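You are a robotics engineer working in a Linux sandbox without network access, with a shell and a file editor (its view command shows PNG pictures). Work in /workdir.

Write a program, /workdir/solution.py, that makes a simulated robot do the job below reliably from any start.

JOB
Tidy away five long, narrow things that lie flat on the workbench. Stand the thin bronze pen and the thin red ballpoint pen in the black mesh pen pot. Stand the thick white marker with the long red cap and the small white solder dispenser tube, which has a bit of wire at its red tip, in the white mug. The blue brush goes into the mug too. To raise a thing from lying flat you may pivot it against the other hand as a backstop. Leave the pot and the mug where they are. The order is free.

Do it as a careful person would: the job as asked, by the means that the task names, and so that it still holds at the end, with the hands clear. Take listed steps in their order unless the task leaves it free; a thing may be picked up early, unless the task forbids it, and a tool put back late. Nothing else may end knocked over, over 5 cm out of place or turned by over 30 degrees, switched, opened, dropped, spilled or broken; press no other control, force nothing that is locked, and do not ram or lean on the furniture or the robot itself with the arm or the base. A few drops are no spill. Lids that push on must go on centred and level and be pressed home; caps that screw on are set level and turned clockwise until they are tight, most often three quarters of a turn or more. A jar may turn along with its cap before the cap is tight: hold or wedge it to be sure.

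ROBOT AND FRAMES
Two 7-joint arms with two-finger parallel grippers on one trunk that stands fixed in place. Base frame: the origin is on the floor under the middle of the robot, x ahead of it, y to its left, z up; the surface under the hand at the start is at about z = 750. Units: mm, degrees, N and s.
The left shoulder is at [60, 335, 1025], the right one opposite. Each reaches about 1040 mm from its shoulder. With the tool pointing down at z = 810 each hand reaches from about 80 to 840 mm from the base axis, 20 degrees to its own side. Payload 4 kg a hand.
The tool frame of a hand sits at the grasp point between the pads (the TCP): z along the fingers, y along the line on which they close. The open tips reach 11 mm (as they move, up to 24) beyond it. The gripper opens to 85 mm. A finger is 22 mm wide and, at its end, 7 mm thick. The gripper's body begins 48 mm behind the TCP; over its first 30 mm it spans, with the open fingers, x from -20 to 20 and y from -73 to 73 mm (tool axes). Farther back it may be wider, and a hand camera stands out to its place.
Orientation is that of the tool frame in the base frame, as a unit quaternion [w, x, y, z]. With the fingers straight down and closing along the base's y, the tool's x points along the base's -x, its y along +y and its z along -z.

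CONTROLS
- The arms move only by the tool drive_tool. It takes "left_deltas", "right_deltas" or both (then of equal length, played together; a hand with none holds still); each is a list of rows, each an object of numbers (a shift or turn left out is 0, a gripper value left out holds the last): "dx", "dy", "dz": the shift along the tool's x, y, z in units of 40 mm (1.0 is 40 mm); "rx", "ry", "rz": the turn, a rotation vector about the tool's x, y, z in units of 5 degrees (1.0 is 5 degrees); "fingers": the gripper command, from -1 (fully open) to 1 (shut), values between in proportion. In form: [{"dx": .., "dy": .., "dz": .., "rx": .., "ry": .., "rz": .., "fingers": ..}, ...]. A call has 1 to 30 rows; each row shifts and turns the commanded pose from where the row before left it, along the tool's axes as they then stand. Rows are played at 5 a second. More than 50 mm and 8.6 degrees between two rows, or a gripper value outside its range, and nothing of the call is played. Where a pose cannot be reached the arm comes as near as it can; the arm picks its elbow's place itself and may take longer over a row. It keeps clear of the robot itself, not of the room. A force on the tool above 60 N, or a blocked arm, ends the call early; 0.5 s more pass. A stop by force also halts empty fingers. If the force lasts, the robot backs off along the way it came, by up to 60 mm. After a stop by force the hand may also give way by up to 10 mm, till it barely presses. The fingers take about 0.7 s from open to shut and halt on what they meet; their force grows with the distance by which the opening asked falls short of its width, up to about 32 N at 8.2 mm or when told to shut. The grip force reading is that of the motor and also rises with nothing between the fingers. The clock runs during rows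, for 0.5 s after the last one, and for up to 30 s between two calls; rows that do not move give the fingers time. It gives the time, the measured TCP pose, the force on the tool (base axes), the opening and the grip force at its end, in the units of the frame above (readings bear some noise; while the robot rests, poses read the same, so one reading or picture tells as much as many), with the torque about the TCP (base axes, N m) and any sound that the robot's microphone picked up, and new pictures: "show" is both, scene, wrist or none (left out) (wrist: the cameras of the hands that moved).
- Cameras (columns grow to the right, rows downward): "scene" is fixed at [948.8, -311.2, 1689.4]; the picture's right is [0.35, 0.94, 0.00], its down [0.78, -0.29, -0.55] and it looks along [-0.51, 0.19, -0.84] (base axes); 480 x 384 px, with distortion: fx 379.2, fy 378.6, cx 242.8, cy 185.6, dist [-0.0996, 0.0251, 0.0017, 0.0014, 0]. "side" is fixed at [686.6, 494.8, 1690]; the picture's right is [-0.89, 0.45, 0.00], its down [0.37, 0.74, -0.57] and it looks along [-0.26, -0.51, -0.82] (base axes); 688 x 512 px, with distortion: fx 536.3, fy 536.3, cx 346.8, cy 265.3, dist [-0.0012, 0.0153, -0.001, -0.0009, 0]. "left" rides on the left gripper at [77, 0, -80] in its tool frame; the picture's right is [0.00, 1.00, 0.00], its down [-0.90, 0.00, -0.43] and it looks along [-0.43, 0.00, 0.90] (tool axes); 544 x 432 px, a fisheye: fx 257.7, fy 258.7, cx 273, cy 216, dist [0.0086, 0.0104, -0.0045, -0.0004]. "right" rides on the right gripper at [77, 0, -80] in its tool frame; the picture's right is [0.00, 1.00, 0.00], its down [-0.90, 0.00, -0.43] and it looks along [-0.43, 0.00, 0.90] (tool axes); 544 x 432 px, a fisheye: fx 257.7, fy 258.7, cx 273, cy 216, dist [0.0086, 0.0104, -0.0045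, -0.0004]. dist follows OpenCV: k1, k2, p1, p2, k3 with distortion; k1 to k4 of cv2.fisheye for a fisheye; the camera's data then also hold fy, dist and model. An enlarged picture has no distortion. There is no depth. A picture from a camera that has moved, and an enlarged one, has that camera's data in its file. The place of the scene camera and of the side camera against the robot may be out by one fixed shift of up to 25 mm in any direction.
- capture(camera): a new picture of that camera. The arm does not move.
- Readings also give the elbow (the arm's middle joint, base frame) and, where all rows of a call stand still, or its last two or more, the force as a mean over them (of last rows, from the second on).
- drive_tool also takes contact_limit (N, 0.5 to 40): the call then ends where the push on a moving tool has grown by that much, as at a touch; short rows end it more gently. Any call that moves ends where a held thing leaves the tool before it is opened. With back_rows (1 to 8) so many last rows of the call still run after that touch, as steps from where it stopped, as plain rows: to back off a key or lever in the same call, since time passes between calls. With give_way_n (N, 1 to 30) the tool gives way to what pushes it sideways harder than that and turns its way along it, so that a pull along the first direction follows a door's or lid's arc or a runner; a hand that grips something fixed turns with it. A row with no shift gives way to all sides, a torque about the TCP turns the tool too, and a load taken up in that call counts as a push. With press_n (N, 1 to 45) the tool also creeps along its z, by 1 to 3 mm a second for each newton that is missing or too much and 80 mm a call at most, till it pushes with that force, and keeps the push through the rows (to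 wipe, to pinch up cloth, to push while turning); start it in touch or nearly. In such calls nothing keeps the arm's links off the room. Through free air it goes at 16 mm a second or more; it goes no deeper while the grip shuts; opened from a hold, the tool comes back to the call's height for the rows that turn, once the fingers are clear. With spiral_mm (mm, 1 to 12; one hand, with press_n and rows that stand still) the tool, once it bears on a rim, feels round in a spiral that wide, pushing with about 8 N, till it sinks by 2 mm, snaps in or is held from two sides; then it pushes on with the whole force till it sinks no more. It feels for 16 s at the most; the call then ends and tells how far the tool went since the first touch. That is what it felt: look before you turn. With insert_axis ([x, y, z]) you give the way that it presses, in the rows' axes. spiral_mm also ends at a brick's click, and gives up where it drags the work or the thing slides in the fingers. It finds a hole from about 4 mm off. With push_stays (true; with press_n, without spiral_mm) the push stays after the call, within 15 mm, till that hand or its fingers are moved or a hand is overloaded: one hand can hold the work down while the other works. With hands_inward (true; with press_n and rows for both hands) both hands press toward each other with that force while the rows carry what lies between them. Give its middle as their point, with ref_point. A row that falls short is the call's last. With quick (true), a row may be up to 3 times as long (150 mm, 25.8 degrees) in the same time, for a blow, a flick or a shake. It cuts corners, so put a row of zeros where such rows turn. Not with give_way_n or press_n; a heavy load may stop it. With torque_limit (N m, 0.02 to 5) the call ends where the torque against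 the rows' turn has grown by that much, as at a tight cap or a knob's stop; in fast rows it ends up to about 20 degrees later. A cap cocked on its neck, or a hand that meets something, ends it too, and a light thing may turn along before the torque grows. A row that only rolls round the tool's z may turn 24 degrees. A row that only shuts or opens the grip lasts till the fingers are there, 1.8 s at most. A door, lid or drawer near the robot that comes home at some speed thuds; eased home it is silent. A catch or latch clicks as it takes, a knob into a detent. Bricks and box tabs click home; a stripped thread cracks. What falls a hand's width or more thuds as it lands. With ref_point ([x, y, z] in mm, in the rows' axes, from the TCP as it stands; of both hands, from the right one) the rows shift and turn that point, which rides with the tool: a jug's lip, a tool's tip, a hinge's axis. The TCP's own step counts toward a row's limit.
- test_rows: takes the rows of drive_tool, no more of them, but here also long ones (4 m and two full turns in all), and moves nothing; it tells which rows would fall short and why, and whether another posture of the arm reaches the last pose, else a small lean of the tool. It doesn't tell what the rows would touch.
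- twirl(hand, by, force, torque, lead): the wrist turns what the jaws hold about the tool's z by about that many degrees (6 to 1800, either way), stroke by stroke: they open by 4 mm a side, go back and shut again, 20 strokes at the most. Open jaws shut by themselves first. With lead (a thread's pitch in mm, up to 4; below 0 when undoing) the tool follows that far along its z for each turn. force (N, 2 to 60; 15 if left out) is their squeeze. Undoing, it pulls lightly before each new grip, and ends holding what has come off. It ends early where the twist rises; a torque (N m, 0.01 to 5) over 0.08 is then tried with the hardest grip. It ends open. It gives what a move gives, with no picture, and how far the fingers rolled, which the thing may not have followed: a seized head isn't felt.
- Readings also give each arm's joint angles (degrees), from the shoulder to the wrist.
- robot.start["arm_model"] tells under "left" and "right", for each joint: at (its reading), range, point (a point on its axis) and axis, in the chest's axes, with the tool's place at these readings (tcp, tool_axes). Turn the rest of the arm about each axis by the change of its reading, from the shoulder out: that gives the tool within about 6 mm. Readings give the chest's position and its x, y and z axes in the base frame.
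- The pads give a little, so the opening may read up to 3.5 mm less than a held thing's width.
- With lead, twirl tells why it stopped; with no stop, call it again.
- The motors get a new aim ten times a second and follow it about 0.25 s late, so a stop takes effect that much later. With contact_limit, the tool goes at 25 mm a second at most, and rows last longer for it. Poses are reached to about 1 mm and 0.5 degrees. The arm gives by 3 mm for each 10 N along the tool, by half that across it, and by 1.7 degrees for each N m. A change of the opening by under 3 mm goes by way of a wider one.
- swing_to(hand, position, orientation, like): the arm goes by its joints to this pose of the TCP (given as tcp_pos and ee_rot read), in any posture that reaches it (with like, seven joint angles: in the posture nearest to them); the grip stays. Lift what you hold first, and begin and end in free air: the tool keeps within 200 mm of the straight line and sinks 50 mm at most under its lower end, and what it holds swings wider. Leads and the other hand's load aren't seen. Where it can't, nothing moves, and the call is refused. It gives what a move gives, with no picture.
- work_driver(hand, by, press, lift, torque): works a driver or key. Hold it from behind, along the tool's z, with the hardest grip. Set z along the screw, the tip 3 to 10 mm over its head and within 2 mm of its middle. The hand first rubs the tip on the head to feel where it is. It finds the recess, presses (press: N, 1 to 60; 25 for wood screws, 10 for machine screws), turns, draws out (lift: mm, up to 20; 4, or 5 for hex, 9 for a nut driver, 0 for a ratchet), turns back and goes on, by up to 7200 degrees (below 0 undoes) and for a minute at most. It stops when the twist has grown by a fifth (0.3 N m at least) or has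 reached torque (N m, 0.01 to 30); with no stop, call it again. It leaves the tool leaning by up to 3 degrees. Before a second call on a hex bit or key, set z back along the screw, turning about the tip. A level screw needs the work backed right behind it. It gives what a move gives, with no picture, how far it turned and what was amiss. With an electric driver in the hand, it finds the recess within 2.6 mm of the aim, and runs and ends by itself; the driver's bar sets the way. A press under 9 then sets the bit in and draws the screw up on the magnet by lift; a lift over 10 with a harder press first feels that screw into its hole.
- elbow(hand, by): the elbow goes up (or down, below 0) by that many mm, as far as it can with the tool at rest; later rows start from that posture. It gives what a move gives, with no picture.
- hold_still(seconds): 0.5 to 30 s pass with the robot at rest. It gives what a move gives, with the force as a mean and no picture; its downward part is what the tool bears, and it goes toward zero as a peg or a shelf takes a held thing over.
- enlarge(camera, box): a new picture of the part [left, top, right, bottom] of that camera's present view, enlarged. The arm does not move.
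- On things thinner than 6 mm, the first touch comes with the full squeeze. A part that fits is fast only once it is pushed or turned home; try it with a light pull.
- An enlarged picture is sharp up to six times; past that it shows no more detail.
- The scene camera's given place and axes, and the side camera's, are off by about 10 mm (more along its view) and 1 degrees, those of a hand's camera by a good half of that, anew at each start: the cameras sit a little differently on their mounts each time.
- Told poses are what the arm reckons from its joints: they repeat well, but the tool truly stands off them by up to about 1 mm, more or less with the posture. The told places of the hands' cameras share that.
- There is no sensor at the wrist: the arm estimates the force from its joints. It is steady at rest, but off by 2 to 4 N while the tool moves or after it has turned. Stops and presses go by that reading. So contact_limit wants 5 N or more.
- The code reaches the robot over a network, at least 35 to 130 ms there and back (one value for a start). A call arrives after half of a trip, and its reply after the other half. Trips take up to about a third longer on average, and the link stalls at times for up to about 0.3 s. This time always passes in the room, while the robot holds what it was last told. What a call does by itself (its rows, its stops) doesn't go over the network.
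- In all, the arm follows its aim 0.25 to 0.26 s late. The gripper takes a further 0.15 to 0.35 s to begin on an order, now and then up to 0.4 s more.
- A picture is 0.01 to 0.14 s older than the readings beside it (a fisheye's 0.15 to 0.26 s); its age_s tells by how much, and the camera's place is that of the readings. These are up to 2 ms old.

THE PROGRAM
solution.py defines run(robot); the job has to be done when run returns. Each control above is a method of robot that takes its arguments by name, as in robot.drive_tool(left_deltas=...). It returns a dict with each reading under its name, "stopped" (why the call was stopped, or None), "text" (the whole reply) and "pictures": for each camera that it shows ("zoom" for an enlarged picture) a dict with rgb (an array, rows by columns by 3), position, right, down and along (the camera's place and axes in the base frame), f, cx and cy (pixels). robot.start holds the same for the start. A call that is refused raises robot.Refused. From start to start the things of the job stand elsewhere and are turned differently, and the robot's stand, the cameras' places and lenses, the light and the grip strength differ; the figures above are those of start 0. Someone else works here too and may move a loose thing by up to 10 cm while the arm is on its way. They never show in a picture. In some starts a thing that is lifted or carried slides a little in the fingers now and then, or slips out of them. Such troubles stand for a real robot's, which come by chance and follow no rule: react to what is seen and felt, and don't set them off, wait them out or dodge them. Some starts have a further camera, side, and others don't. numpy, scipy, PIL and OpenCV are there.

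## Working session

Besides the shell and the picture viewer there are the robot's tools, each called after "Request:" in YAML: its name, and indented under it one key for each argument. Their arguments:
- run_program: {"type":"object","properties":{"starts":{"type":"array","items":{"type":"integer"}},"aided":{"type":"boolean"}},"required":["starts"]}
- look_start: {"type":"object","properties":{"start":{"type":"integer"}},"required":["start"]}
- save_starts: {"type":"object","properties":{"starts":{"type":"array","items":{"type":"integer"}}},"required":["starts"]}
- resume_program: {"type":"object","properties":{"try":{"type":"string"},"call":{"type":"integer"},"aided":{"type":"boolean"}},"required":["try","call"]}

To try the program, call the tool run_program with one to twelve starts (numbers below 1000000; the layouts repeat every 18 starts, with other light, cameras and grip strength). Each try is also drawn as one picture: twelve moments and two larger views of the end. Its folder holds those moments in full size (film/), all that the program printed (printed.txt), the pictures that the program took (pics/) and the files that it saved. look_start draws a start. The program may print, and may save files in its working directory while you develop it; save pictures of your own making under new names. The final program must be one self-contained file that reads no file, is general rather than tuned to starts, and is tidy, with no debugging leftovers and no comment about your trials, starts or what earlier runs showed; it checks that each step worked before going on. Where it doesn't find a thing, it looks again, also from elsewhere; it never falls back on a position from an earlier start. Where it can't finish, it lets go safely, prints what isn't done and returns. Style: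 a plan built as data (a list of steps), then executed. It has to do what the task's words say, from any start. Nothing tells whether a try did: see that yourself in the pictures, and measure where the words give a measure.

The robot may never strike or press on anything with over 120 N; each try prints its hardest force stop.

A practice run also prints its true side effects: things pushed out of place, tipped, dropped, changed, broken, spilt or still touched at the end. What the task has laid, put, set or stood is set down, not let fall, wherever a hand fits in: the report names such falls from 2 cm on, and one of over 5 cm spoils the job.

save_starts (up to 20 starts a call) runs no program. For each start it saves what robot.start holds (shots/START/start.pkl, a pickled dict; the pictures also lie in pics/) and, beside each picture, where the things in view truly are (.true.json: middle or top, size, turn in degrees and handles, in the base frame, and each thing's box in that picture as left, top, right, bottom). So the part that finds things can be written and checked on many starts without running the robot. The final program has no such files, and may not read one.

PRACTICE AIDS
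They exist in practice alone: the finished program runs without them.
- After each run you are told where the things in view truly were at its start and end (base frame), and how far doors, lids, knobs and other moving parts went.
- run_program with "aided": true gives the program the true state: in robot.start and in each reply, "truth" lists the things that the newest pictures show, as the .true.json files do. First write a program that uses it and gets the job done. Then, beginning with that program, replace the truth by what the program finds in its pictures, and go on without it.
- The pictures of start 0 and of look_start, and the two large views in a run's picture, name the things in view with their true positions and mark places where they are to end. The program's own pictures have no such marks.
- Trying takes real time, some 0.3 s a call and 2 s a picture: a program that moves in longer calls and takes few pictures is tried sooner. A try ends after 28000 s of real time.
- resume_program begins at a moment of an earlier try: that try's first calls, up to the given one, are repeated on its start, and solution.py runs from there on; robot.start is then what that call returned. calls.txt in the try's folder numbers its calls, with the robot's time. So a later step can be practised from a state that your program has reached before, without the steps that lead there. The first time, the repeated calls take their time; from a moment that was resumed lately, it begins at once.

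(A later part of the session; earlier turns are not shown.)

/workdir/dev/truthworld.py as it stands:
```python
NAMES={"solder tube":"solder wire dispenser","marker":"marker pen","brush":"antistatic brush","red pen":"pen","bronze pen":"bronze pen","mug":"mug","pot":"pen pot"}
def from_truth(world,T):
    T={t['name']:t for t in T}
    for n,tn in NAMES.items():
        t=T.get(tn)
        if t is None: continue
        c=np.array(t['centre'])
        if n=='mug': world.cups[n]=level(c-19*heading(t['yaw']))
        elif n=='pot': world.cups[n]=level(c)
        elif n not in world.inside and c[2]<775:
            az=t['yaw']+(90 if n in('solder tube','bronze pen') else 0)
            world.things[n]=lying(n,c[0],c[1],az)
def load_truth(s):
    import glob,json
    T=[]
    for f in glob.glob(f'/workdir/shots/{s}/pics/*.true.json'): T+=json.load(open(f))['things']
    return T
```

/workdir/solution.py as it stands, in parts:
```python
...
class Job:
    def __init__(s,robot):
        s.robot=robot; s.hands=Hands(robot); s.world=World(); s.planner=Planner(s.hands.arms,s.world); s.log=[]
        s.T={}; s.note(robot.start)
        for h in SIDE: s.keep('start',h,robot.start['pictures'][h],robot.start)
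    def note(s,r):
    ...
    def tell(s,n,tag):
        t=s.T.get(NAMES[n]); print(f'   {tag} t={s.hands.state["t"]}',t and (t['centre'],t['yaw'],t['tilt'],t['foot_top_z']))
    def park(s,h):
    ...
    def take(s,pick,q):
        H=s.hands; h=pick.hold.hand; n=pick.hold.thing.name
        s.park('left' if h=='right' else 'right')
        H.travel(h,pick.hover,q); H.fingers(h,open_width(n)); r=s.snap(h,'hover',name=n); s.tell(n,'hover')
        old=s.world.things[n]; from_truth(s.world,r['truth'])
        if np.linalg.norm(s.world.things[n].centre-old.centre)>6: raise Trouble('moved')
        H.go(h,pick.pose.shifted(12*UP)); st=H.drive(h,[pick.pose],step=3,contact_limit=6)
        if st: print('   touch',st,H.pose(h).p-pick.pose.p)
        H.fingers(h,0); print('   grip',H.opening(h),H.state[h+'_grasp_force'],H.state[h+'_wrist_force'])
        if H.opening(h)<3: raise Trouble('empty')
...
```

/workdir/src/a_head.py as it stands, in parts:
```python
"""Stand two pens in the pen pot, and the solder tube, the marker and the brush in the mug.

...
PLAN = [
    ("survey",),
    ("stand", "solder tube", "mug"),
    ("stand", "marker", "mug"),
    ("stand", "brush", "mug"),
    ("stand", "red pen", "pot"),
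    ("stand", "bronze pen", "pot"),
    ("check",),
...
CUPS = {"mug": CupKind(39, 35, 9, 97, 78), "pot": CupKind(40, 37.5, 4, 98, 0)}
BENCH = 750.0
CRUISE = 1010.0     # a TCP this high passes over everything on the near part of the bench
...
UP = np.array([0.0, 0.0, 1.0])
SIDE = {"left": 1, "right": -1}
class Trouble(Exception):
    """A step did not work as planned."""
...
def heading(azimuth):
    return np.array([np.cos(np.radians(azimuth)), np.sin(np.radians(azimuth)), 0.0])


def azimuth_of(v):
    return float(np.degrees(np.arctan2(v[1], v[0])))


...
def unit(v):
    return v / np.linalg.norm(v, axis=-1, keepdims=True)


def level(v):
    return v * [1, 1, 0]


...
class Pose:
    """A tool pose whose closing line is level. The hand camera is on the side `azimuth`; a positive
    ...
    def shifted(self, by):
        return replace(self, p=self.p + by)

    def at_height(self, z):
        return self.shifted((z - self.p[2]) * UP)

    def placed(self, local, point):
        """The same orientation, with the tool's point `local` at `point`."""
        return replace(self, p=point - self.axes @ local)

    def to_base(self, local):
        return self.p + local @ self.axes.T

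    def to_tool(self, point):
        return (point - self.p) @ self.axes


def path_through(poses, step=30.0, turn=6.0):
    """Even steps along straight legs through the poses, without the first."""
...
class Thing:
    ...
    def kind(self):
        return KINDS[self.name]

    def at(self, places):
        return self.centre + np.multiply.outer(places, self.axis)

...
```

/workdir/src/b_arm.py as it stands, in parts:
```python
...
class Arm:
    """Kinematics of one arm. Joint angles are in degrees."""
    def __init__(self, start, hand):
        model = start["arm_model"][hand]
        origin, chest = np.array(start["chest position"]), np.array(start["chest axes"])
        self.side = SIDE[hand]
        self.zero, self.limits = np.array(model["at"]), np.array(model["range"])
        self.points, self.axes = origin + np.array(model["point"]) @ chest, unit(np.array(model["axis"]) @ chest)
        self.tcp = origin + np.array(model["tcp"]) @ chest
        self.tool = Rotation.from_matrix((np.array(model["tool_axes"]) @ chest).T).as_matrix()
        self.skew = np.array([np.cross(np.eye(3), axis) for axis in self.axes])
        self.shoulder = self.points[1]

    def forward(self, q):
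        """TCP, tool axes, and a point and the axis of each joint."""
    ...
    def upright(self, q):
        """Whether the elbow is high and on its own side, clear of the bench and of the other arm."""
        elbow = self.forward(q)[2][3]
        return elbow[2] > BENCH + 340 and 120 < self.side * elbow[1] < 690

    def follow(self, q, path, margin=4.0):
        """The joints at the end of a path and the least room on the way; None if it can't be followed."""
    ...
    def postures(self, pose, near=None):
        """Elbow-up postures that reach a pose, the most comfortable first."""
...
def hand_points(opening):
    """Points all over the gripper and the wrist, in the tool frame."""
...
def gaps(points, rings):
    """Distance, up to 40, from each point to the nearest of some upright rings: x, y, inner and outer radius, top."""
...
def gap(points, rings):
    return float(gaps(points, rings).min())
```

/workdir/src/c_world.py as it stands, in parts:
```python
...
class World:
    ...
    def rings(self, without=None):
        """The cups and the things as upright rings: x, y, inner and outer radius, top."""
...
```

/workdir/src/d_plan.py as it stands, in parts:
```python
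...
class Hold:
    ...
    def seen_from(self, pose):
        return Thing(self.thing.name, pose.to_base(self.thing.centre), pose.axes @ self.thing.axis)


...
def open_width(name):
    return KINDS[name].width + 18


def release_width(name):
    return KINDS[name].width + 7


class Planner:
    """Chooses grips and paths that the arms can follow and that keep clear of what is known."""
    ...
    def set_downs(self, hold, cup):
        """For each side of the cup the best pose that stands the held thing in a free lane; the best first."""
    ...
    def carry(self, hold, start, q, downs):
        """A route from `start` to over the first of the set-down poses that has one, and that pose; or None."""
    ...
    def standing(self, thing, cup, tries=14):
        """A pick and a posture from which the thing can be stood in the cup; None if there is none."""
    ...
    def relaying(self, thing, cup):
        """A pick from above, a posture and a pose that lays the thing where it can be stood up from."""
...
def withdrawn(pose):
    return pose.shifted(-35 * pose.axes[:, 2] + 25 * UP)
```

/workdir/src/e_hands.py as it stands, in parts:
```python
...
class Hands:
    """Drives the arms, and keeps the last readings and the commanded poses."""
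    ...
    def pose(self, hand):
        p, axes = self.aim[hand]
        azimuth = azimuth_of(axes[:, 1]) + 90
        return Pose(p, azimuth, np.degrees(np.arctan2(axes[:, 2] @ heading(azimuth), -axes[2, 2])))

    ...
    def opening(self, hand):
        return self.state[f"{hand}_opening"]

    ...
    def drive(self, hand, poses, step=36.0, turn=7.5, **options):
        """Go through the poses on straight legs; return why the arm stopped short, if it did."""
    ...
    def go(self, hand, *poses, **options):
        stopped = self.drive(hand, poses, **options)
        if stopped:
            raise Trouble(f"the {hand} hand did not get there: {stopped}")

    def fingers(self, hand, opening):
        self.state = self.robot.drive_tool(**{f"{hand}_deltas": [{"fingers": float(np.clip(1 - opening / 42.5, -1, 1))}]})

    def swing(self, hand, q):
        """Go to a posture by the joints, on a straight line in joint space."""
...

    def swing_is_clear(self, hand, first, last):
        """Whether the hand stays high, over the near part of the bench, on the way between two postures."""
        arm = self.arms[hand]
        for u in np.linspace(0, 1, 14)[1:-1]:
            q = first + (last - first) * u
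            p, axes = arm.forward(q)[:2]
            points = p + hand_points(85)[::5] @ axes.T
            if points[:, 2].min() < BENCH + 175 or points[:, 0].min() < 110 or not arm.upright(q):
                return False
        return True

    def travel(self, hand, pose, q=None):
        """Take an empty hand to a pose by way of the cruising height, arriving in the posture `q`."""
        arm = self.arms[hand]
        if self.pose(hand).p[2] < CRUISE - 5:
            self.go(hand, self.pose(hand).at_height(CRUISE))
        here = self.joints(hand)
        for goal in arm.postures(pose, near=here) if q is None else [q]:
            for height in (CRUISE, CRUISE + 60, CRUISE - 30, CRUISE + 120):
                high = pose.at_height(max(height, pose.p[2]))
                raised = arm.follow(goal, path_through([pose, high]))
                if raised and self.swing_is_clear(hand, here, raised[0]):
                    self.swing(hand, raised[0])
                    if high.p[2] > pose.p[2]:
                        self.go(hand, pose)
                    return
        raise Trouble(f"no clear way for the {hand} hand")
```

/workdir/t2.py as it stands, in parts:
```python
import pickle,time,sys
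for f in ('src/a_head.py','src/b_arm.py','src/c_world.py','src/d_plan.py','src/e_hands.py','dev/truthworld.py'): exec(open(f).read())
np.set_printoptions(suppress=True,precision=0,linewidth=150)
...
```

```bash
cd /workdir && export OMP_NUM_THREADS=1 && python - <<'E'
import re
s=open('src/b_arm.py').read()
s=s.replace("120 < self.side * elbow[1] < 690","60 < self.side * elbow[1] < 690")
open('src/b_arm.py','w').write(s)
s=open('src/e_hands.py').read()
i=s.index("    def swing_is_clear")
s=s[:i]+'''    def swing_is_clear(self, hand, first, last):
        """Whether the hand stays high and ahead of the trunk on the way between two postures."""
        arm = self.arms[hand]
        for u in np.linspace(0, 1, 14)[1:-1]:
            p, axes, joints, _ = arm.forward(first + (last - first) * u)
            points = p + hand_points(85)[::5] @ axes.T
            if points[:, 2].min() < BENCH + 175 or points[:, 0].min() < 110 or joints[3, 2] < BENCH + 300:
                return False
        return True

    def travel(self, hand, pose, q=None):
        """Take an empty hand to a pose by way of the cruising height, arriving in the posture `q`."""
        arm = self.arms[hand]
        if self.pose(hand).p[2] < CRUISE - 25:
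            self.go(hand, self.pose(hand).at_height(CRUISE))
        here = self.joints(hand)
        goals = arm.postures(pose, near=here) if q is None else [q]
        for detour, goal, height in product((False, True), goals, CRUISE + np.array([0, 60, -30, 120])):
            high = pose.at_height(max(height, pose.p[2]))
            raised = arm.follow(goal, path_through([pose, high]))
            if not raised:
                continue
            stops = [here, raised[0]]
            if detour:
                stops.insert(1, np.array([0, 10, 0, 75, 0, 90, (here[6] + goal[6]) / 2]))
            if all(self.swing_is_clear(hand, a, b) for a, b in zip(stops, stops[1:])):
                for stop in stops[1:]:
                    self.swing(hand, stop)
                if high.p[2] > pose.p[2]:
                    self.go(hand, pose)
                return
        raise Trouble(f"no clear way for the {hand} hand")
'''
open('src/e_hands.py','w').write(s)
E
cat > t4.py <<'E'
import pickle,time,sys
for f in ('src/a_head.py','src/b_arm.py','src/c_world.py','src/d_plan.py','src/e_hands.py','dev/truthworld.py'): exec(open(f).read())
np.set_printoptions(suppress=True,precision=0,linewidth=150)
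st=pickle.load(open('shots/0/start.pkl','rb'))
for h in SIDE:
    A=Arm(st,h); print(A.forward(np.array([0,10,0,75,0,90,0.]))[:2])
E
python t4.py
cat > dev/job_aided.py <<'E'
import pickle
def cup_truth(world,T,n):
    t={t['name']:t for t in T}.get(NAMES[n])
    if t is None: return
    c=np.array(t['centre']); old=world.things[n]; top=np.sign(old.axis[2]); k=old.kind
    if n in('solder tube','bronze pen'):
        foot=old.at(-top*k.length/2); d=level(c-foot); lean=np.radians(min(t['tilt'],180-t['tilt']))
        ax=top*(unit(d+1e-6)*np.sin(lean)+UP*np.cos(lean))
    else:
        e=np.clip((c[2]-BENCH-CUPS[world.inside[n]].floor-2)/(k.length/2),0,1); ax=heading(t['yaw'])*np.sqrt(1-e*e)+top*e*UP
    world.things[n]=Thing(n,c,ax)
class Job:
    def __init__(s,robot):
        s.robot=robot; s.hands=Hands(robot); s.world=World(); s.planner=Planner(s.hands.arms,s.world); s.log=[]
        s.T={}; s.note(robot.start)
        for h in SIDE: s.keep('start',h,robot.start['pictures'][h],robot.start)
    def note(s,r):
        s.T={t['name']:t for t in r.get('truth',[])}
    def keep(s,tag,cam,pic,r,**k):
        s.log.append(dict(tag=tag,cam=cam,pic=pic,truth=[t for t in r.get('truth',[]) if t['name'] in NAMES.values()],state={a:v for a,v in s.hands.state.items() if a not in('pictures','text','truth','arm_model')},aim=s.hands.aim.get(cam),inside=dict(s.world.inside),**k))
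    def snap(s,h,tag,**k):
        s.hands.state=s.robot.hold_still(seconds=0.5)
        r=s.robot.capture(camera=h); s.note(r); s.keep(tag,h,r['pictures'][h],r,**k); return r
    def tell(s,n,tag):
        t=s.T.get(NAMES[n]); print(f'   {tag} t={s.hands.state["t"]}',t and (t['centre'],t['yaw'],t['tilt'],t['foot_top_z']))
    def park(s,h):
        p=Pose(np.array([280,600*SIDE[h],1100.]),-30*SIDE[h],0)
        if np.linalg.norm(s.hands.pose(h).p-p.p)>20: s.hands.travel(h,p)
    def survey(s):
        from_truth(s.world,s.robot.start['truth'])
        for h,views in (('right',[(400,-170,90,10),(600,-380,20,22),(560,-120,0,15)]),('left',[(400,170,-90,10),(480,380,-20,12),(560,90,0,15)])):
            for x,y,az,t in views:
                s.hands.travel(h,Pose(np.array([x,y,1030.]),az,t)); from_truth(s.world,s.snap(h,'survey')['truth'])
            if h=='right': s.park(h)
    def moved(s,r,n):
        old=dict(s.world.things); oc=dict(s.world.cups); from_truth(s.world,r['truth']); m=False
        for k in old:
            if np.linalg.norm(s.world.things[k].centre-old[k].centre)>6: print('MOVED',k,old[k].centre,s.world.things[k].centre,azimuth_of(old[k].axis),azimuth_of(s.world.things[k].axis)); m|=k==n
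        for k in oc:
            if np.linalg.norm(oc[k]-s.world.cups[k])>3: print('MOVED',k,oc[k],s.world.cups[k])
        if m: raise Trouble('moved')
    def take(s,pick,q):
        H=s.hands; h=pick.hold.hand; n=pick.hold.thing.name
        s.park('left' if h=='right' else 'right')
        H.travel(h,pick.hover,q); H.fingers(h,open_width(n)); s.moved(s.snap(h,'hover',name=n),n)
        H.go(h,pick.pose.shifted(28*UP)); s.moved(s.snap(h,'low',name=n),n); st=H.drive(h,[pick.pose],step=4,contact_limit=6)
        if st: print('   touch',st[:20],H.pose(h).p-pick.pose.p)
        H.fingers(h,0); print('   grip',H.opening(h),H.state[h+'_grasp_force'],H.state[h+'_wrist_force'])
        if H.opening(h)<3: raise Trouble('empty')
    def held(s,hold,tag):
        h=hold.hand; r=s.snap(h,tag,name=hold.thing.name,hold=(hold.thing.centre,hold.thing.axis,hold.top)); t=s.T.get(NAMES[hold.thing.name])
        print('  ',tag,s.hands.opening(h),t and (s.hands.pose(h).to_tool(np.array(t['centre']))-hold.thing.centre).round(),t and (t['tilt'],t['foot_top_z']))
        if s.hands.opening(h)<3: raise Trouble('lost')
        return r
    def attempt(s,n,cup):
        H=s.hands; P=s.planner; th=s.world.things[n]; r=P.standing(th,cup)
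        if not r or (n=='solder tube' and r[0].pose.tilt<40 and not getattr(s,'re',0)):
            s.re=1
            pick,q,route,end=P.relaying(th,cup); h=pick.hold.hand; print(n,'relay',h,pick.place,end)
            s.take(pick,q); H.go(h,*route); s.held(pick.hold,'relay'); H.go(h,end.shifted(8*UP)); H.drive(h,[end],step=3,contact_limit=6); H.fingers(h,open_width(n)); H.go(h,end.shifted(105*UP))
            from_truth(s.world,s.snap(h,'laid',name=n)['truth']); s.tell(n,'laid')
            th=s.world.things[n]; r=P.standing(th,cup)
        pick,q=r; hold=pick.hold; h=hold.hand; print(n,h,pick.place,pick.pose.tilt,round(pick.pose.azimuth))
        s.take(pick,q); H.go(h,pick.hover); s.held(hold,'lifted')
        route,end=P.carry(hold,pick.hover,H.joints(h),P.set_downs(hold,cup))
        H.go(h,*route); oc=s.world.cups[cup]; s.moved(s.held(hold,'over'),None); end=end.shifted(s.world.cups[cup]-oc)
        spine=hold.seen_from(end).spine; rings=s.world.rings(without=n)
        print('   end',end,'foot',(end.to_base(hold.foot)-s.world.cups[cup]).round(),'lean',round(end.tilt-hold.upright_tilt),'lane',(gaps(spine,rings)-hold.thing.kind.radii).min().round(1),'hand',round(gap(end.to_base(hand_points(release_width(n))),rings),1))
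        H.go(h,end.shifted(150*UP),end.shifted(110*UP)); st=H.drive(h,[end],step=5,contact_limit=5)
        if st: print('   touch',st[:20],H.pose(h).p-end.p); end=replace(end,p=H.pose(h).p)
        s.held(hold,'down'); H.fingers(h,release_width(n))
        w=withdrawn(end); H.go(h,w,w.shifted(90*UP),step=15); s.snap(h,'after',name=n); s.tell(n,'after')
        s.world.things[n]=hold.seen_from(end); s.world.inside[n]=cup
        H.fingers(h,85); c=s.world.cups[cup]
        for a in (0,120,240):
            view=Pose(c,end.azimuth,0).placed(np.array([77,0,-81.]),c+1070*UP+45*heading(end.azimuth+a))
            H.go(h,view); H.state=s.robot.hold_still(seconds=0.5)
            u=273-36*np.sin(np.radians(-a))*1.2; v=100+36*np.cos(np.radians(a))*1.2
            r=s.robot.enlarge(camera=h,box=[int(u-85),max(0,int(v-85)),int(u+85),max(0,int(v-85))+170]); s.keep('cup',h,r['pictures']['zoom'],r,name=n); s.note(r)
        for k,v in s.world.inside.items():
            if v==cup: cup_truth(s.world,r['truth'],k); s.tell(k,'top '+k)
    def stand(s,n,cup):
        for i in range(4):
            try: s.attempt(n,cup); return
            except (Trouble,TypeError) as e:
                print('TROUBLE',n,e,s.hands.state['t'],[s.hands.pose(h) for h in SIDE])
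                if isinstance(e,TypeError) or n in s.world.inside: return
                for h in SIDE:
                    if s.hands.pose(h).p[2]<1090:
                        s.hands.fingers(h,40); s.hands.drive(h,[s.hands.pose(h).at_height(max(CRUISE,s.hands.pose(h).p[2]))])
                        from_truth(s.world,s.snap(h,'trouble',name=n)['truth']); s.tell(n,'lost')
                from_truth(s.world,s.robot.capture(camera='scene')['truth'])
    def check(s):
        for h in SIDE: s.park(h)
def run(robot):
    np.set_printoptions(suppress=True,precision=1,linewidth=150)
    j=Job(robot)
    try:
        for step in PLAN: getattr(j,step[0])(*step[1:])
    finally:
        pickle.dump(j.log,open('log.pkl','wb')); print(' '*3000)
E
cat src/a_head.py src/b_arm.py src/c_world.py src/d_plan.py src/e_hands.py dev/truthworld.py dev/job_aided.py > solution.py; python -c "import solution"; df -h /workdir | tail -1
```

```text
(array([ 473.,  329., 1158.]), array([[ 1.,  0.,  0.],
       [ 0., -1.,  0.],
       [ 0., -0., -1.]]))
(array([ 473., -328., 1158.]), array([[ 1.,  0.,  0.],
       [ 0., -1.,  0.],
       [ 0., -0., -1.]]))
/dev/vda        252G  1.6G   80G   2% /
```

Request:
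run_program:
  starts: [1,2,3,5,7,9]
  aided: true

```text
start 1: the program ran to its end; ended at 321 s after 216 calls; force stops 0; side effects: none; picture: runs/008_start1/film.png
truly, at the start (base frame, mm): bronze pen middle [713.0, -480.0, 755.0], turned -43.0 degrees; pen pot middle [463.0, -15.0, 799.0], turned 64.0 degrees; pen middle [351.0, -26.0, 755.0], turned 89.0 degrees; antistatic brush middle [479.0, 235.0, 756.0], turned -111.0 degrees; mug middle [517.0, -156.0, 799.0], turned -80.0 degrees; marker pen middle [377.0, 200.0, 759.0], turned -57.0 degrees; solder wire dispenser middle [498.0, 90.0, 758.0], turned -90.0 degrees; red hook-up wire middle [518.0, -336.0, 784.0]; blue hook-up wire middle [513.0, -334.0, 782.0]; black hook-up wire middle [520.0, -337.0, 781.0]; orange hook-up wire middle [525.0, -338.0, 778.0]; teal hook-up wire middle [528.0, -339.0, 775.0]; ribbon cable middle [564.0, -287.0, 766.0], turned to -0.0 degrees (shut 0.0, open 80.0); ribbon cable middle [564.0, -304.0, 768.0], turned to 0.0 degrees (shut 0.0, open 80.0); debug adapter middle [566.0, -263.0, 766.0], turned 180.0 degrees; ribbon cable middle [572.0, -326.0, 772.0], turned to 0.0 degrees (shut 0.0, open 80.0)
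truly, at the end (base frame, mm): bronze pen middle [461.0, 5.0, 819.0], turned -135.0 degrees; pen pot middle [463.0, -15.0, 799.0], turned 64.0 degrees; pen middle [467.0, -17.0, 812.0], turned 151.0 degrees; antistatic brush middle [523.0, -135.0, 820.0], turned 11.0 degrees; mug middle [517.0, -156.0, 799.0], turned -80.0 degrees; marker pen middle [530.0, -152.0, 826.0], turned -115.0 degrees; solder wire dispenser middle [503.0, -157.0, 819.0], turned 171.0 degrees; probe needle seven middle [417.0, -541.0, 789.0], slid to 0.0 (shut 0.0, open 12.0); probe needle six middle [433.0, -545.0, 790.0], slid to 0.0 (shut 0.0, open 12.0); probe needle five middle [441.0, -544.0, 789.0], slid to 0.0 (shut 0.0, open 12.0); needle post seven middle [431.0, -504.0, 787.0], turned to 0.0 degrees (shut 0.0, open 25.0); needle post six middle [445.0, -505.0, 787.0], turned to 0.0 degrees (shut 0.0, open 25.0); probe needle three middle [470.0, -556.0, 790.0], slid to 0.0 (shut 0.0, open 4.0); test lead clip middle [486.0, -565.0, 797.0], turned 176.0 degrees; red test lead middle [402.0, -676.0, 759.0]; needle post five middle [459.0, -506.0, 787.0], turned to 0.0 degrees (shut 0.0, open 25.0)
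truly, parts that move: ribbon cable turns from 0 (shut) to 80 (open) degrees: -0 at the start, -0 to -0 on the way, 0 at the end; ribbon cable turns from 0 (shut) to 80 (open) degrees: 0 at the start, 0 to 0 on the way, 0 at the end; ribbon cable turns from 0 (shut) to 80 (open) degrees: 0 at the start, 0 to 0 on the way, -0 at the end; ribbon cable turns from 0 (shut) to 80 (open) degrees: 0.1 at the start, 0.1 to 0.1 on the way, 0.1 at the end; ribbon cable turns from 0 (shut) to 80 (open) degrees: -0.1 at the start, -0.1 to -0.1 on the way, -0.1 at the end; ribbon cable turns from 0 (shut) to 80 (open) degrees: -0 at the start, -0 to -0 on the way, -0 at the end; ribbon cable turns from 0 (shut) to 80 (open) degrees: -0.2 at the start, -0.2 to -0.2 on the way, -0.2 at the end; probe needle four slides from 0 (shut) to 12 (open) mm: 0 at the start, 0 to 0 on the way, 0 at the end

start 2: the program ran to its end; ended at 299 s after 207 calls; force stops 0; side effects: none; picture: runs/008_start2/film.png
truly, at the start (base frame, mm): bronze pen middle [713.0, -430.0, 755.0], turned -43.0 degrees; pen pot middle [576.0, 39.0, 799.0], turned 7.0 degrees; pen middle [355.0, 73.0, 755.0], turned -78.0 degrees; antistatic brush middle [565.0, 235.0, 756.0], turned -46.0 degrees; mug middle [519.0, -89.0, 799.0], turned -85.0 degrees; marker pen middle [429.0, 255.0, 759.0], turned 125.0 degrees; solder wire dispenser middle [498.0, 140.0, 758.0], turned -90.0 degrees; red hook-up wire middle [518.0, -286.0, 784.0]; blue hook-up wire middle [513.0, -284.0, 782.0]; black hook-up wire middle [520.0, -287.0, 781.0]; orange hook-up wire middle [525.0, -288.0, 778.0]; black test probe middle [460.0, -267.0, 756.0], turned -85.0 degrees; teal hook-up wire middle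 [528.0, -289.0, 775.0]; red test probe middle [431.0, -280.0, 756.0], turned -87.0 degrees; leather desk pad middle [524.0, -138.0, 751.0], turned -179.0 degrees; debug adapter middle [566.0, -213.0, 766.0], turned 180.0 degrees
truly, at the end (base frame, mm): bronze pen middle [596.0, 40.0, 819.0], turned 91.0 degrees; pen pot middle [576.0, 39.0, 799.0], turned 7.0 degrees; pen middle [583.0, 18.0, 822.0], turned -69.0 degrees; antistatic brush middle [513.0, -98.0, 824.0], turned 38.0 degrees; mug middle [519.0, -89.0, 799.0], turned -85.0 degrees; marker pen middle [396.0, 191.0, 760.0], turned 127.0 degrees; solder wire dispenser middle [504.0, -88.0, 819.0], turned 169.0 degrees; probe needle seven middle [417.0, -491.0, 789.0], slid to 0.0 (shut 0.0, open 12.0); probe needle six middle [433.0, -495.0, 790.0], slid to 0.0 (shut 0.0, open 12.0); red test lead middle [402.0, -626.0, 759.0]; probe needle five middle [441.0, -494.0, 789.0], slid to 0.0 (shut 0.0, open 12.0); probe needle three middle [470.0, -506.0, 790.0], slid to 0.0 (shut 0.0, open 4.0); needle post seven middle [431.0, -454.0, 787.0], turned to 0.0 degrees (shut 0.0, open 25.0); test lead clip middle [486.0, -515.0, 797.0], turned 176.0 degrees; needle post six middle [445.0, -455.0, 787.0], turned to 0.0 degrees (shut 0.0, open 25.0); probe needle two middle [488.0, -506.0, 790.0], slid to 0.1 (shut 0.0, open 4.0)
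truly, parts that move: ribbon cable turns from 0 (shut) to 80 (open) degrees: 0.1 at the start, 0.1 to 0.2 on the way, 0.2 at the end; needle post one turns from 0 (shut) to 9 (open) degrees: 0 at the start, 0 to 0 on the way, 0 at the end; ribbon cable turns from 0 (shut) to 80 (open) degrees: -0.1 at the start, -0.1 to -0.1 on the way, -0.1 at the end; ribbon cable turns from 0 (shut) to 80 (open) degrees: -0.2 at the start, -0.2 to -0.2 on the way, -0.2 at the end; ribbon cable turns from 0 (shut) to 80 (open) degrees: -0 at the start, -0 to -0 on the way, -0 at the end; ribbon cable turns from 0 (shut) to 80 (open) degrees: -0 at the start, -0 to -0 on the way, -0 at the end; ribbon cable turns from 0 (shut) to 80 (open) degrees: 0 at the start, 0 to 0 on the way, 0 at the end; ribbon cable turns from 0 (shut) to 80 (open) degrees: 0 at the start, 0 to 0 on the way, 0 at the end

start 3: the program ran to its end; ended at 261 s after 185 calls; force stops 0; side effects: probe1 was pushed out of place; picture: runs/008_start3/film.png
truly, at the start (base frame, mm): bronze pen middle [663.0, -430.0, 755.0], turned -43.0 degrees; pen pot middle [395.0, 29.0, 799.0], turned 103.0 degrees; pen middle [325.0, 60.0, 755.0], turned -90.0 degrees; antistatic brush middle [504.0, 235.0, 756.0], turned 72.0 degrees; mug middle [393.0, -140.0, 799.0], turned 67.0 degrees; marker pen middle [320.0, 290.0, 759.0], turned -47.0 degrees; solder wire dispenser middle [448.0, 140.0, 758.0], turned -90.0 degrees; leather desk pad middle [474.0, -138.0, 751.0], turned -179.0 degrees; debug adapter middle [516.0, -213.0, 766.0], turned 180.0 degrees; red hook-up wire middle [468.0, -286.0, 784.0]; blue hook-up wire middle [463.0, -284.0, 782.0]; black hook-up wire middle [470.0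, -287.0, 781.0]; ribbon cable middle [514.0, -237.0, 766.0], turned to -0.0 degrees (shut 0.0, open 80.0); orange hook-up wire middle [475.0, -288.0, 778.0]; ribbon cable middle [514.0, -254.0, 768.0], turned to 0.0 degrees (shut 0.0, open 80.0); teal hook-up wire middle [478.0, -289.0, 775.0]
truly, at the end (base frame, mm): bronze pen middle [415.0, 23.0, 819.0], turned 59.0 degrees; pen pot middle [395.0, 29.0, 799.0], turned 103.0 degrees; pen middle [381.0, 13.0, 821.0], turned 49.0 degrees; antistatic brush middle [363.0, -150.0, 830.0], turned 180.0 degrees; mug middle [393.0, -140.0, 799.0], turned 67.0 degrees; marker pen middle [385.0, -158.0, 826.0], turned -142.0 degrees; solder wire dispenser middle [448.0, 140.0, 758.0], turned -90.0 degrees; probe needle seven middle [380.0, -492.0, 789.0], slid to 0.0 (shut 0.0, open 12.0); probe needle six middle [396.0, -494.0, 790.0], slid to 0.0 (shut 0.0, open 12.0); red test lead middle [356.0, -624.0, 759.0]; probe needle five middle [405.0, -493.0, 789.0], slid to 0.0 (shut 0.0, open 12.0); probe needle three middle [434.0, -503.0, 790.0], slid to 0.0 (shut 0.0, open 4.0); test lead clip middle [450.0, -511.0, 797.0], turned 179.0 degrees; needle post seven middle [391.0, -453.0, 787.0], turned to 0.0 degrees (shut 0.0, open 25.0); needle post six middle [405.0, -454.0, 787.0], turned to 0.0 degrees (shut 0.0, open 25.0); probe needle two middle [452.0, -502.0, 790.0], slid to 0.1 (shut 0.0, open 4.0)
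truly, parts that move: ribbon cable turns from 0 (shut) to 80 (open) degrees: -0 at the start, -0 to 0.1 on the way, 0.1 at the end; ribbon cable turns from 0 (shut) to 80 (open) degrees: 0 at the start, 0 to 0.1 on the way, 0.1 at the end; ribbon cable turns from 0 (shut) to 80 (open) degrees: -0 at the start, -0 to 0.2 on the way, 0.1 at the end; ribbon cable turns from 0 (shut) to 80 (open) degrees: -0.2 at the start, -0.2 to -0.2 on the way, -0.2 at the end; ribbon cable turns from 0 (shut) to 80 (open) degrees: 0.1 at the start, 0.1 to 0.1 on the way, 0.1 at the end; ribbon cable turns from 0 (shut) to 80 (open) degrees: -0.1 at the start, -0.1 to -0.1 on the way, -0.1 at the end; ribbon cable turns from 0 (shut) to 80 (open) degrees: -0 at the start, -0 to -0 on the way, -0 at the end; ribbon cable turns from 0 (shut) to 80 (open) degrees: 0 at the start, 0 to 0 on the way, 0 at the end

start 5: the program ran to its end; ended at 374 s after 258 calls; force stops 0; side effects: none; picture: runs/008_start5/film.png
truly, at the start (base frame, mm): bronze pen middle [713.0, -430.0, 755.0], turned -43.0 degrees; pen pot middle [512.0, 45.0, 799.0], turned 70.0 degrees; pen middle [381.0, 18.0, 755.0], turned -33.0 degrees; antistatic brush middle [533.0, 269.0, 756.0], turned -4.0 degrees; mug middle [488.0, -119.0, 799.0], turned -1.0 degrees; marker pen middle [387.0, 300.0, 759.0], turned -79.0 degrees; solder wire dispenser middle [498.0, 140.0, 758.0], turned -90.0 degrees; leather desk pad middle [524.0, -138.0, 751.0], turned -179.0 degrees; red test probe middle [431.0, -280.0, 756.0], turned -87.0 degrees; blue hook-up wire middle [513.0, -284.0, 782.0]; black test probe middle [460.0, -267.0, 756.0], turned -85.0 degrees; red hook-up wire middle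 [518.0, -286.0, 784.0]; black hook-up wire middle [520.0, -287.0, 781.0]
truly, at the end (base frame, mm): bronze pen middle [529.0, 33.0, 819.0], turned 46.0 degrees; pen pot middle [512.0, 45.0, 799.0], turned 70.0 degrees; pen middle [495.0, 29.0, 822.0], turned -139.0 degrees; antistatic brush middle [447.0, -113.0, 829.0], turned -147.0 degrees; mug middle [488.0, -118.0, 799.0], turned -1.0 degrees; marker pen middle [479.0, -136.0, 826.0], turned -71.0 degrees; solder wire dispenser middle [453.0, -133.0, 819.0], turned 155.0 degrees; probe needle seven middle [417.0, -491.0, 789.0], slid to 0.0 (shut 0.0, open 12.0); probe needle six middle [433.0, -495.0, 790.0], slid to 0.0 (shut 0.0, open 12.0); red test lead middle [402.0, -626.0, 759.0]; probe needle five middle [441.0, -494.0, 789.0], slid to 0.0 (shut 0.0, open 12.0); probe needle three middle [470.0, -506.0, 790.0], slid to 0.0 (shut 0.0, open 4.0); needle post seven middle [431.0, -454.0, 787.0], turned to 0.0 degrees (shut 0.0, open 25.0); test lead clip middle [486.0, -515.0, 797.0], turned 176.0 degrees; needle post six middle [445.0, -455.0, 787.0], turned to 0.0 degrees (shut 0.0, open 25.0); probe needle two middle [488.0, -506.0, 790.0], slid to 0.1 (shut 0.0, open 4.0)
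truly, parts that move: needle point one turns from 0 (shut) to -6 (open) degrees: 0.2 at the start, 0.2 to 0.2 on the way, 0.2 at the end; needle post one turns from 0 (shut) to 9 (open) degrees: 0 at the start, 0 to 0 on the way, 0 at the end; ribbon cable turns from 0 (shut) to 80 (open) degrees: 0.1 at the start, 0.1 to 0.1 on the way, 0.1 at the end; ribbon cable turns from 0 (shut) to 80 (open) degrees: -0.1 at the start, -0.1 to -0.1 on the way, -0.1 at the end; ribbon cable turns from 0 (shut) to 80 (open) degrees: -0.2 at the start, -0.2 to -0.2 on the way, -0.2 at the end; ribbon cable turns from 0 (shut) to 80 (open) degrees: -0 at the start, -0 to -0 on the way, -0 at the end; ribbon cable turns from 0 (shut) to 80 (open) degrees: -0 at the start, -0 to -0 on the way, 0 at the end; ribbon cable turns from 0 (shut) to 80 (open) degrees: 0 at the start, 0 to 0 on the way, 0 at the end

start 7: the program ran to its end; ended at 230 s after 172 calls; force stops 0; side effects: none; picture: runs/008_start7/film.png
truly, at the start (base frame, mm): bronze pen middle [663.0, -430.0, 755.0], turned -43.0 degrees; pen pot middle [390.0, 59.0, 799.0], turned 36.0 degrees; pen middle [300.0, 106.0, 755.0], turned -98.0 degrees; antistatic brush middle [535.0, 468.0, 756.0], turned 77.0 degrees; mug middle [450.0, -79.0, 799.0], turned -174.0 degrees; marker pen middle [350.0, 282.0, 759.0], turned -136.0 degrees; solder wire dispenser middle [448.0, 140.0, 758.0], turned -90.0 degrees; leather desk pad middle [474.0, -138.0, 751.0], turned -179.0 degrees; debug adapter middle [516.0, -213.0, 766.0], turned 180.0 degrees; red hook-up wire middle [468.0, -286.0, 784.0]; blue hook-up wire middle [463.0, -284.0, 782.0]; black hook-up wire middle [470.0, -287.0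, 781.0]; ribbon cable middle [514.0, -237.0, 766.0], turned to -0.0 degrees (shut 0.0, open 80.0); orange hook-up wire middle [475.0, -288.0, 778.0]; ribbon cable middle [514.0, -254.0, 768.0], turned to 0.0 degrees (shut 0.0, open 80.0); teal hook-up wire middle [478.0, -289.0, 775.0]
truly, at the end (base frame, mm): bronze pen middle [405.0, 46.0, 819.0], turned 76.0 degrees; pen pot middle [390.0, 59.0, 799.0], turned 36.0 degrees; pen middle [400.0, 79.0, 822.0], turned -116.0 degrees; antistatic brush middle [535.0, 468.0, 756.0], turned 77.0 degrees; mug middle [450.0, -79.0, 799.0], turned -174.0 degrees; marker pen middle [470.0, -76.0, 826.0], turned -124.0 degrees; solder wire dispenser middle [448.0, 140.0, 758.0], turned -90.0 degrees; probe needle seven middle [377.0, -491.0, 789.0], slid to 0.0 (shut 0.0, open 12.0); probe needle six middle [393.0, -494.0, 790.0], slid to 0.0 (shut 0.0, open 12.0); probe needle five middle [401.0, -493.0, 789.0], slid to 0.0 (shut 0.0, open 12.0); red test lead middle [355.0, -624.0, 759.0]; probe needle three middle [430.0, -504.0, 790.0], slid to 0.0 (shut 0.0, open 4.0); test lead clip middle [446.0, -512.0, 797.0], turned 178.0 degrees; needle post seven middle [389.0, -453.0, 787.0], turned to 0.0 degrees (shut 0.0, open 25.0); probe needle two middle [448.0, -504.0, 790.0], slid to 0.2 (shut 0.0, open 4.0); needle post six middle [403.0, -454.0, 787.0], turned to 0.0 degrees (shut 0.0, open 25.0)
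truly, parts that move: ribbon cable turns from 0 (shut) to 80 (open) degrees: -0 at the start, -0 to 0.1 on the way, 0.1 at the end; ribbon cable turns from 0 (shut) to 80 (open) degrees: 0 at the start, 0 to 0.1 on the way, 0.1 at the end; ribbon cable turns from 0 (shut) to 80 (open) degrees: -0 at the start, -0 to 0.1 on the way, 0.1 at the end; ribbon cable turns from 0 (shut) to 80 (open) degrees: -0.2 at the start, -0.2 to -0.2 on the way, -0.2 at the end; ribbon cable turns from 0 (shut) to 80 (open) degrees: 0.1 at the start, 0.1 to 0.1 on the way, 0.1 at the end; ribbon cable turns from 0 (shut) to 80 (open) degrees: -0.1 at the start, -0.1 to -0.1 on the way, -0.1 at the end; ribbon cable turns from 0 (shut) to 80 (open) degrees: -0 at the start, -0 to -0 on the way, -0 at the end; ribbon cable turns from 0 (shut) to 80 (open) degrees: 0 at the start, 0 to 0 on the way, 0 at the end

start 9: the program ran to its end; ended at 349 s after 220 calls; force stops 0; side effects: probe1 was pushed out of place; picture: runs/008_start9/film.png
truly, at the start (base frame, mm): bronze pen middle [714.0, -480.0, 755.0], turned -43.0 degrees; pen pot middle [712.0, -118.0, 799.0], turned -96.0 degrees; pen middle [387.0, -39.0, 755.0], turned -8.0 degrees; antistatic brush middle [568.0, 366.0, 756.0], turned 37.0 degrees; mug middle [493.0, -175.0, 799.0], turned 175.0 degrees; marker pen middle [440.0, 194.0, 759.0], turned 73.0 degrees; solder wire dispenser middle [498.0, 90.0, 758.0], turned -90.0 degrees; probe needle seven middle [418.0, -541.0, 789.0], slid to -0.0 (shut 0.0, open 12.0); probe needle six middle [433.0, -545.0, 790.0], slid to -0.0 (shut 0.0, open 12.0); probe needle five middle [442.0, -544.0, 789.0], slid to -0.0 (shut 0.0, open 12.0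); needle post seven middle [431.0, -504.0, 787.0], turned to 0.0 degrees (shut 0.0, open 25.0); needle post six middle [445.0, -505.0, 787.0], turned to 0.0 degrees (shut 0.0, open 25.0); probe needle three middle [470.0, -556.0, 790.0], slid to 0.0 (shut 0.0, open 4.0); test lead clip middle [486.0, -564.0, 797.0], turned 176.0 degrees; needle post five middle [459.0, -505.0, 787.0], turned to 0.0 degrees (shut 0.0, open 25.0); probe needle four middle [472.0, -504.0, 789.0], slid to 0.0 (shut 0.0, open 12.0)
truly, at the end (base frame, mm): bronze pen middle [737.0, -118.0, 819.0], turned 102.0 degrees; pen pot middle [712.0, -118.0, 799.0], turned -96.0 degrees; pen middle [690.0, -122.0, 822.0], turned -171.0 degrees; antistatic brush middle [489.0, -188.0, 824.0], turned 83.0 degrees; mug middle [493.0, -175.0, 799.0], turned 175.0 degrees; marker pen middle [529.0, -192.0, 826.0], turned -110.0 degrees; solder wire dispenser middle [496.0, -193.0, 819.0], turned 156.0 degrees; probe needle seven middle [418.0, -541.0, 789.0], slid to 0.0 (shut 0.0, open 12.0); probe needle six middle [434.0, -545.0, 790.0], slid to 0.0 (shut 0.0, open 12.0); probe needle five middle [442.0, -544.0, 789.0], slid to 0.0 (shut 0.0, open 12.0); needle post seven middle [431.0, -503.0, 787.0], turned to 0.0 degrees (shut 0.0, open 25.0); needle post six middle [445.0, -505.0, 787.0], turned to 0.0 degrees (shut 0.0, open 25.0); probe needle three middle [471.0, -555.0, 790.0], slid to 0.0 (shut 0.0, open 4.0); test lead clip middle [487.0, -564.0, 797.0], turned 176.0 degrees; red test lead middle [402.0, -675.0, 759.0]; needle post five middle [459.0, -505.0, 787.0], turned to 0.0 degrees (shut 0.0, open 25.0)
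truly, parts that move: probe needle seven slides from 0 (shut) to 12 (open) mm: -0 at the start, -0 to -0 on the way, 0 at the end; probe needle six slides from 0 (shut) to 12 (open) mm: -0 at the start, -0 to -0 on the way, 0 at the end; probe needle five slides from 0 (shut) to 12 (open) mm: -0 at the start, -0 to -0 on the way, 0 at the end; needle post seven turns from 0 (shut) to 25 (open) degrees: 0 at the start, 0 to 0 on the way, 0 at the end; needle post six turns from 0 (shut) to 25 (open) degrees: 0 at the start, 0 to 0 on the way, 0 at the end; probe needle three slides from 0 (shut) to 4 (open) mm: 0 at the start, 0 to 0 on the way, 0 at the end; needle post five turns from 0 (shut) to 25 (open) degrees: 0 at the start, 0 to 0 on the way, 0 at the end; probe needle four slides from 0 (shut) to 12 (open) mm: 0 at the start, 0 to 0 on the way, 0 at the end
```

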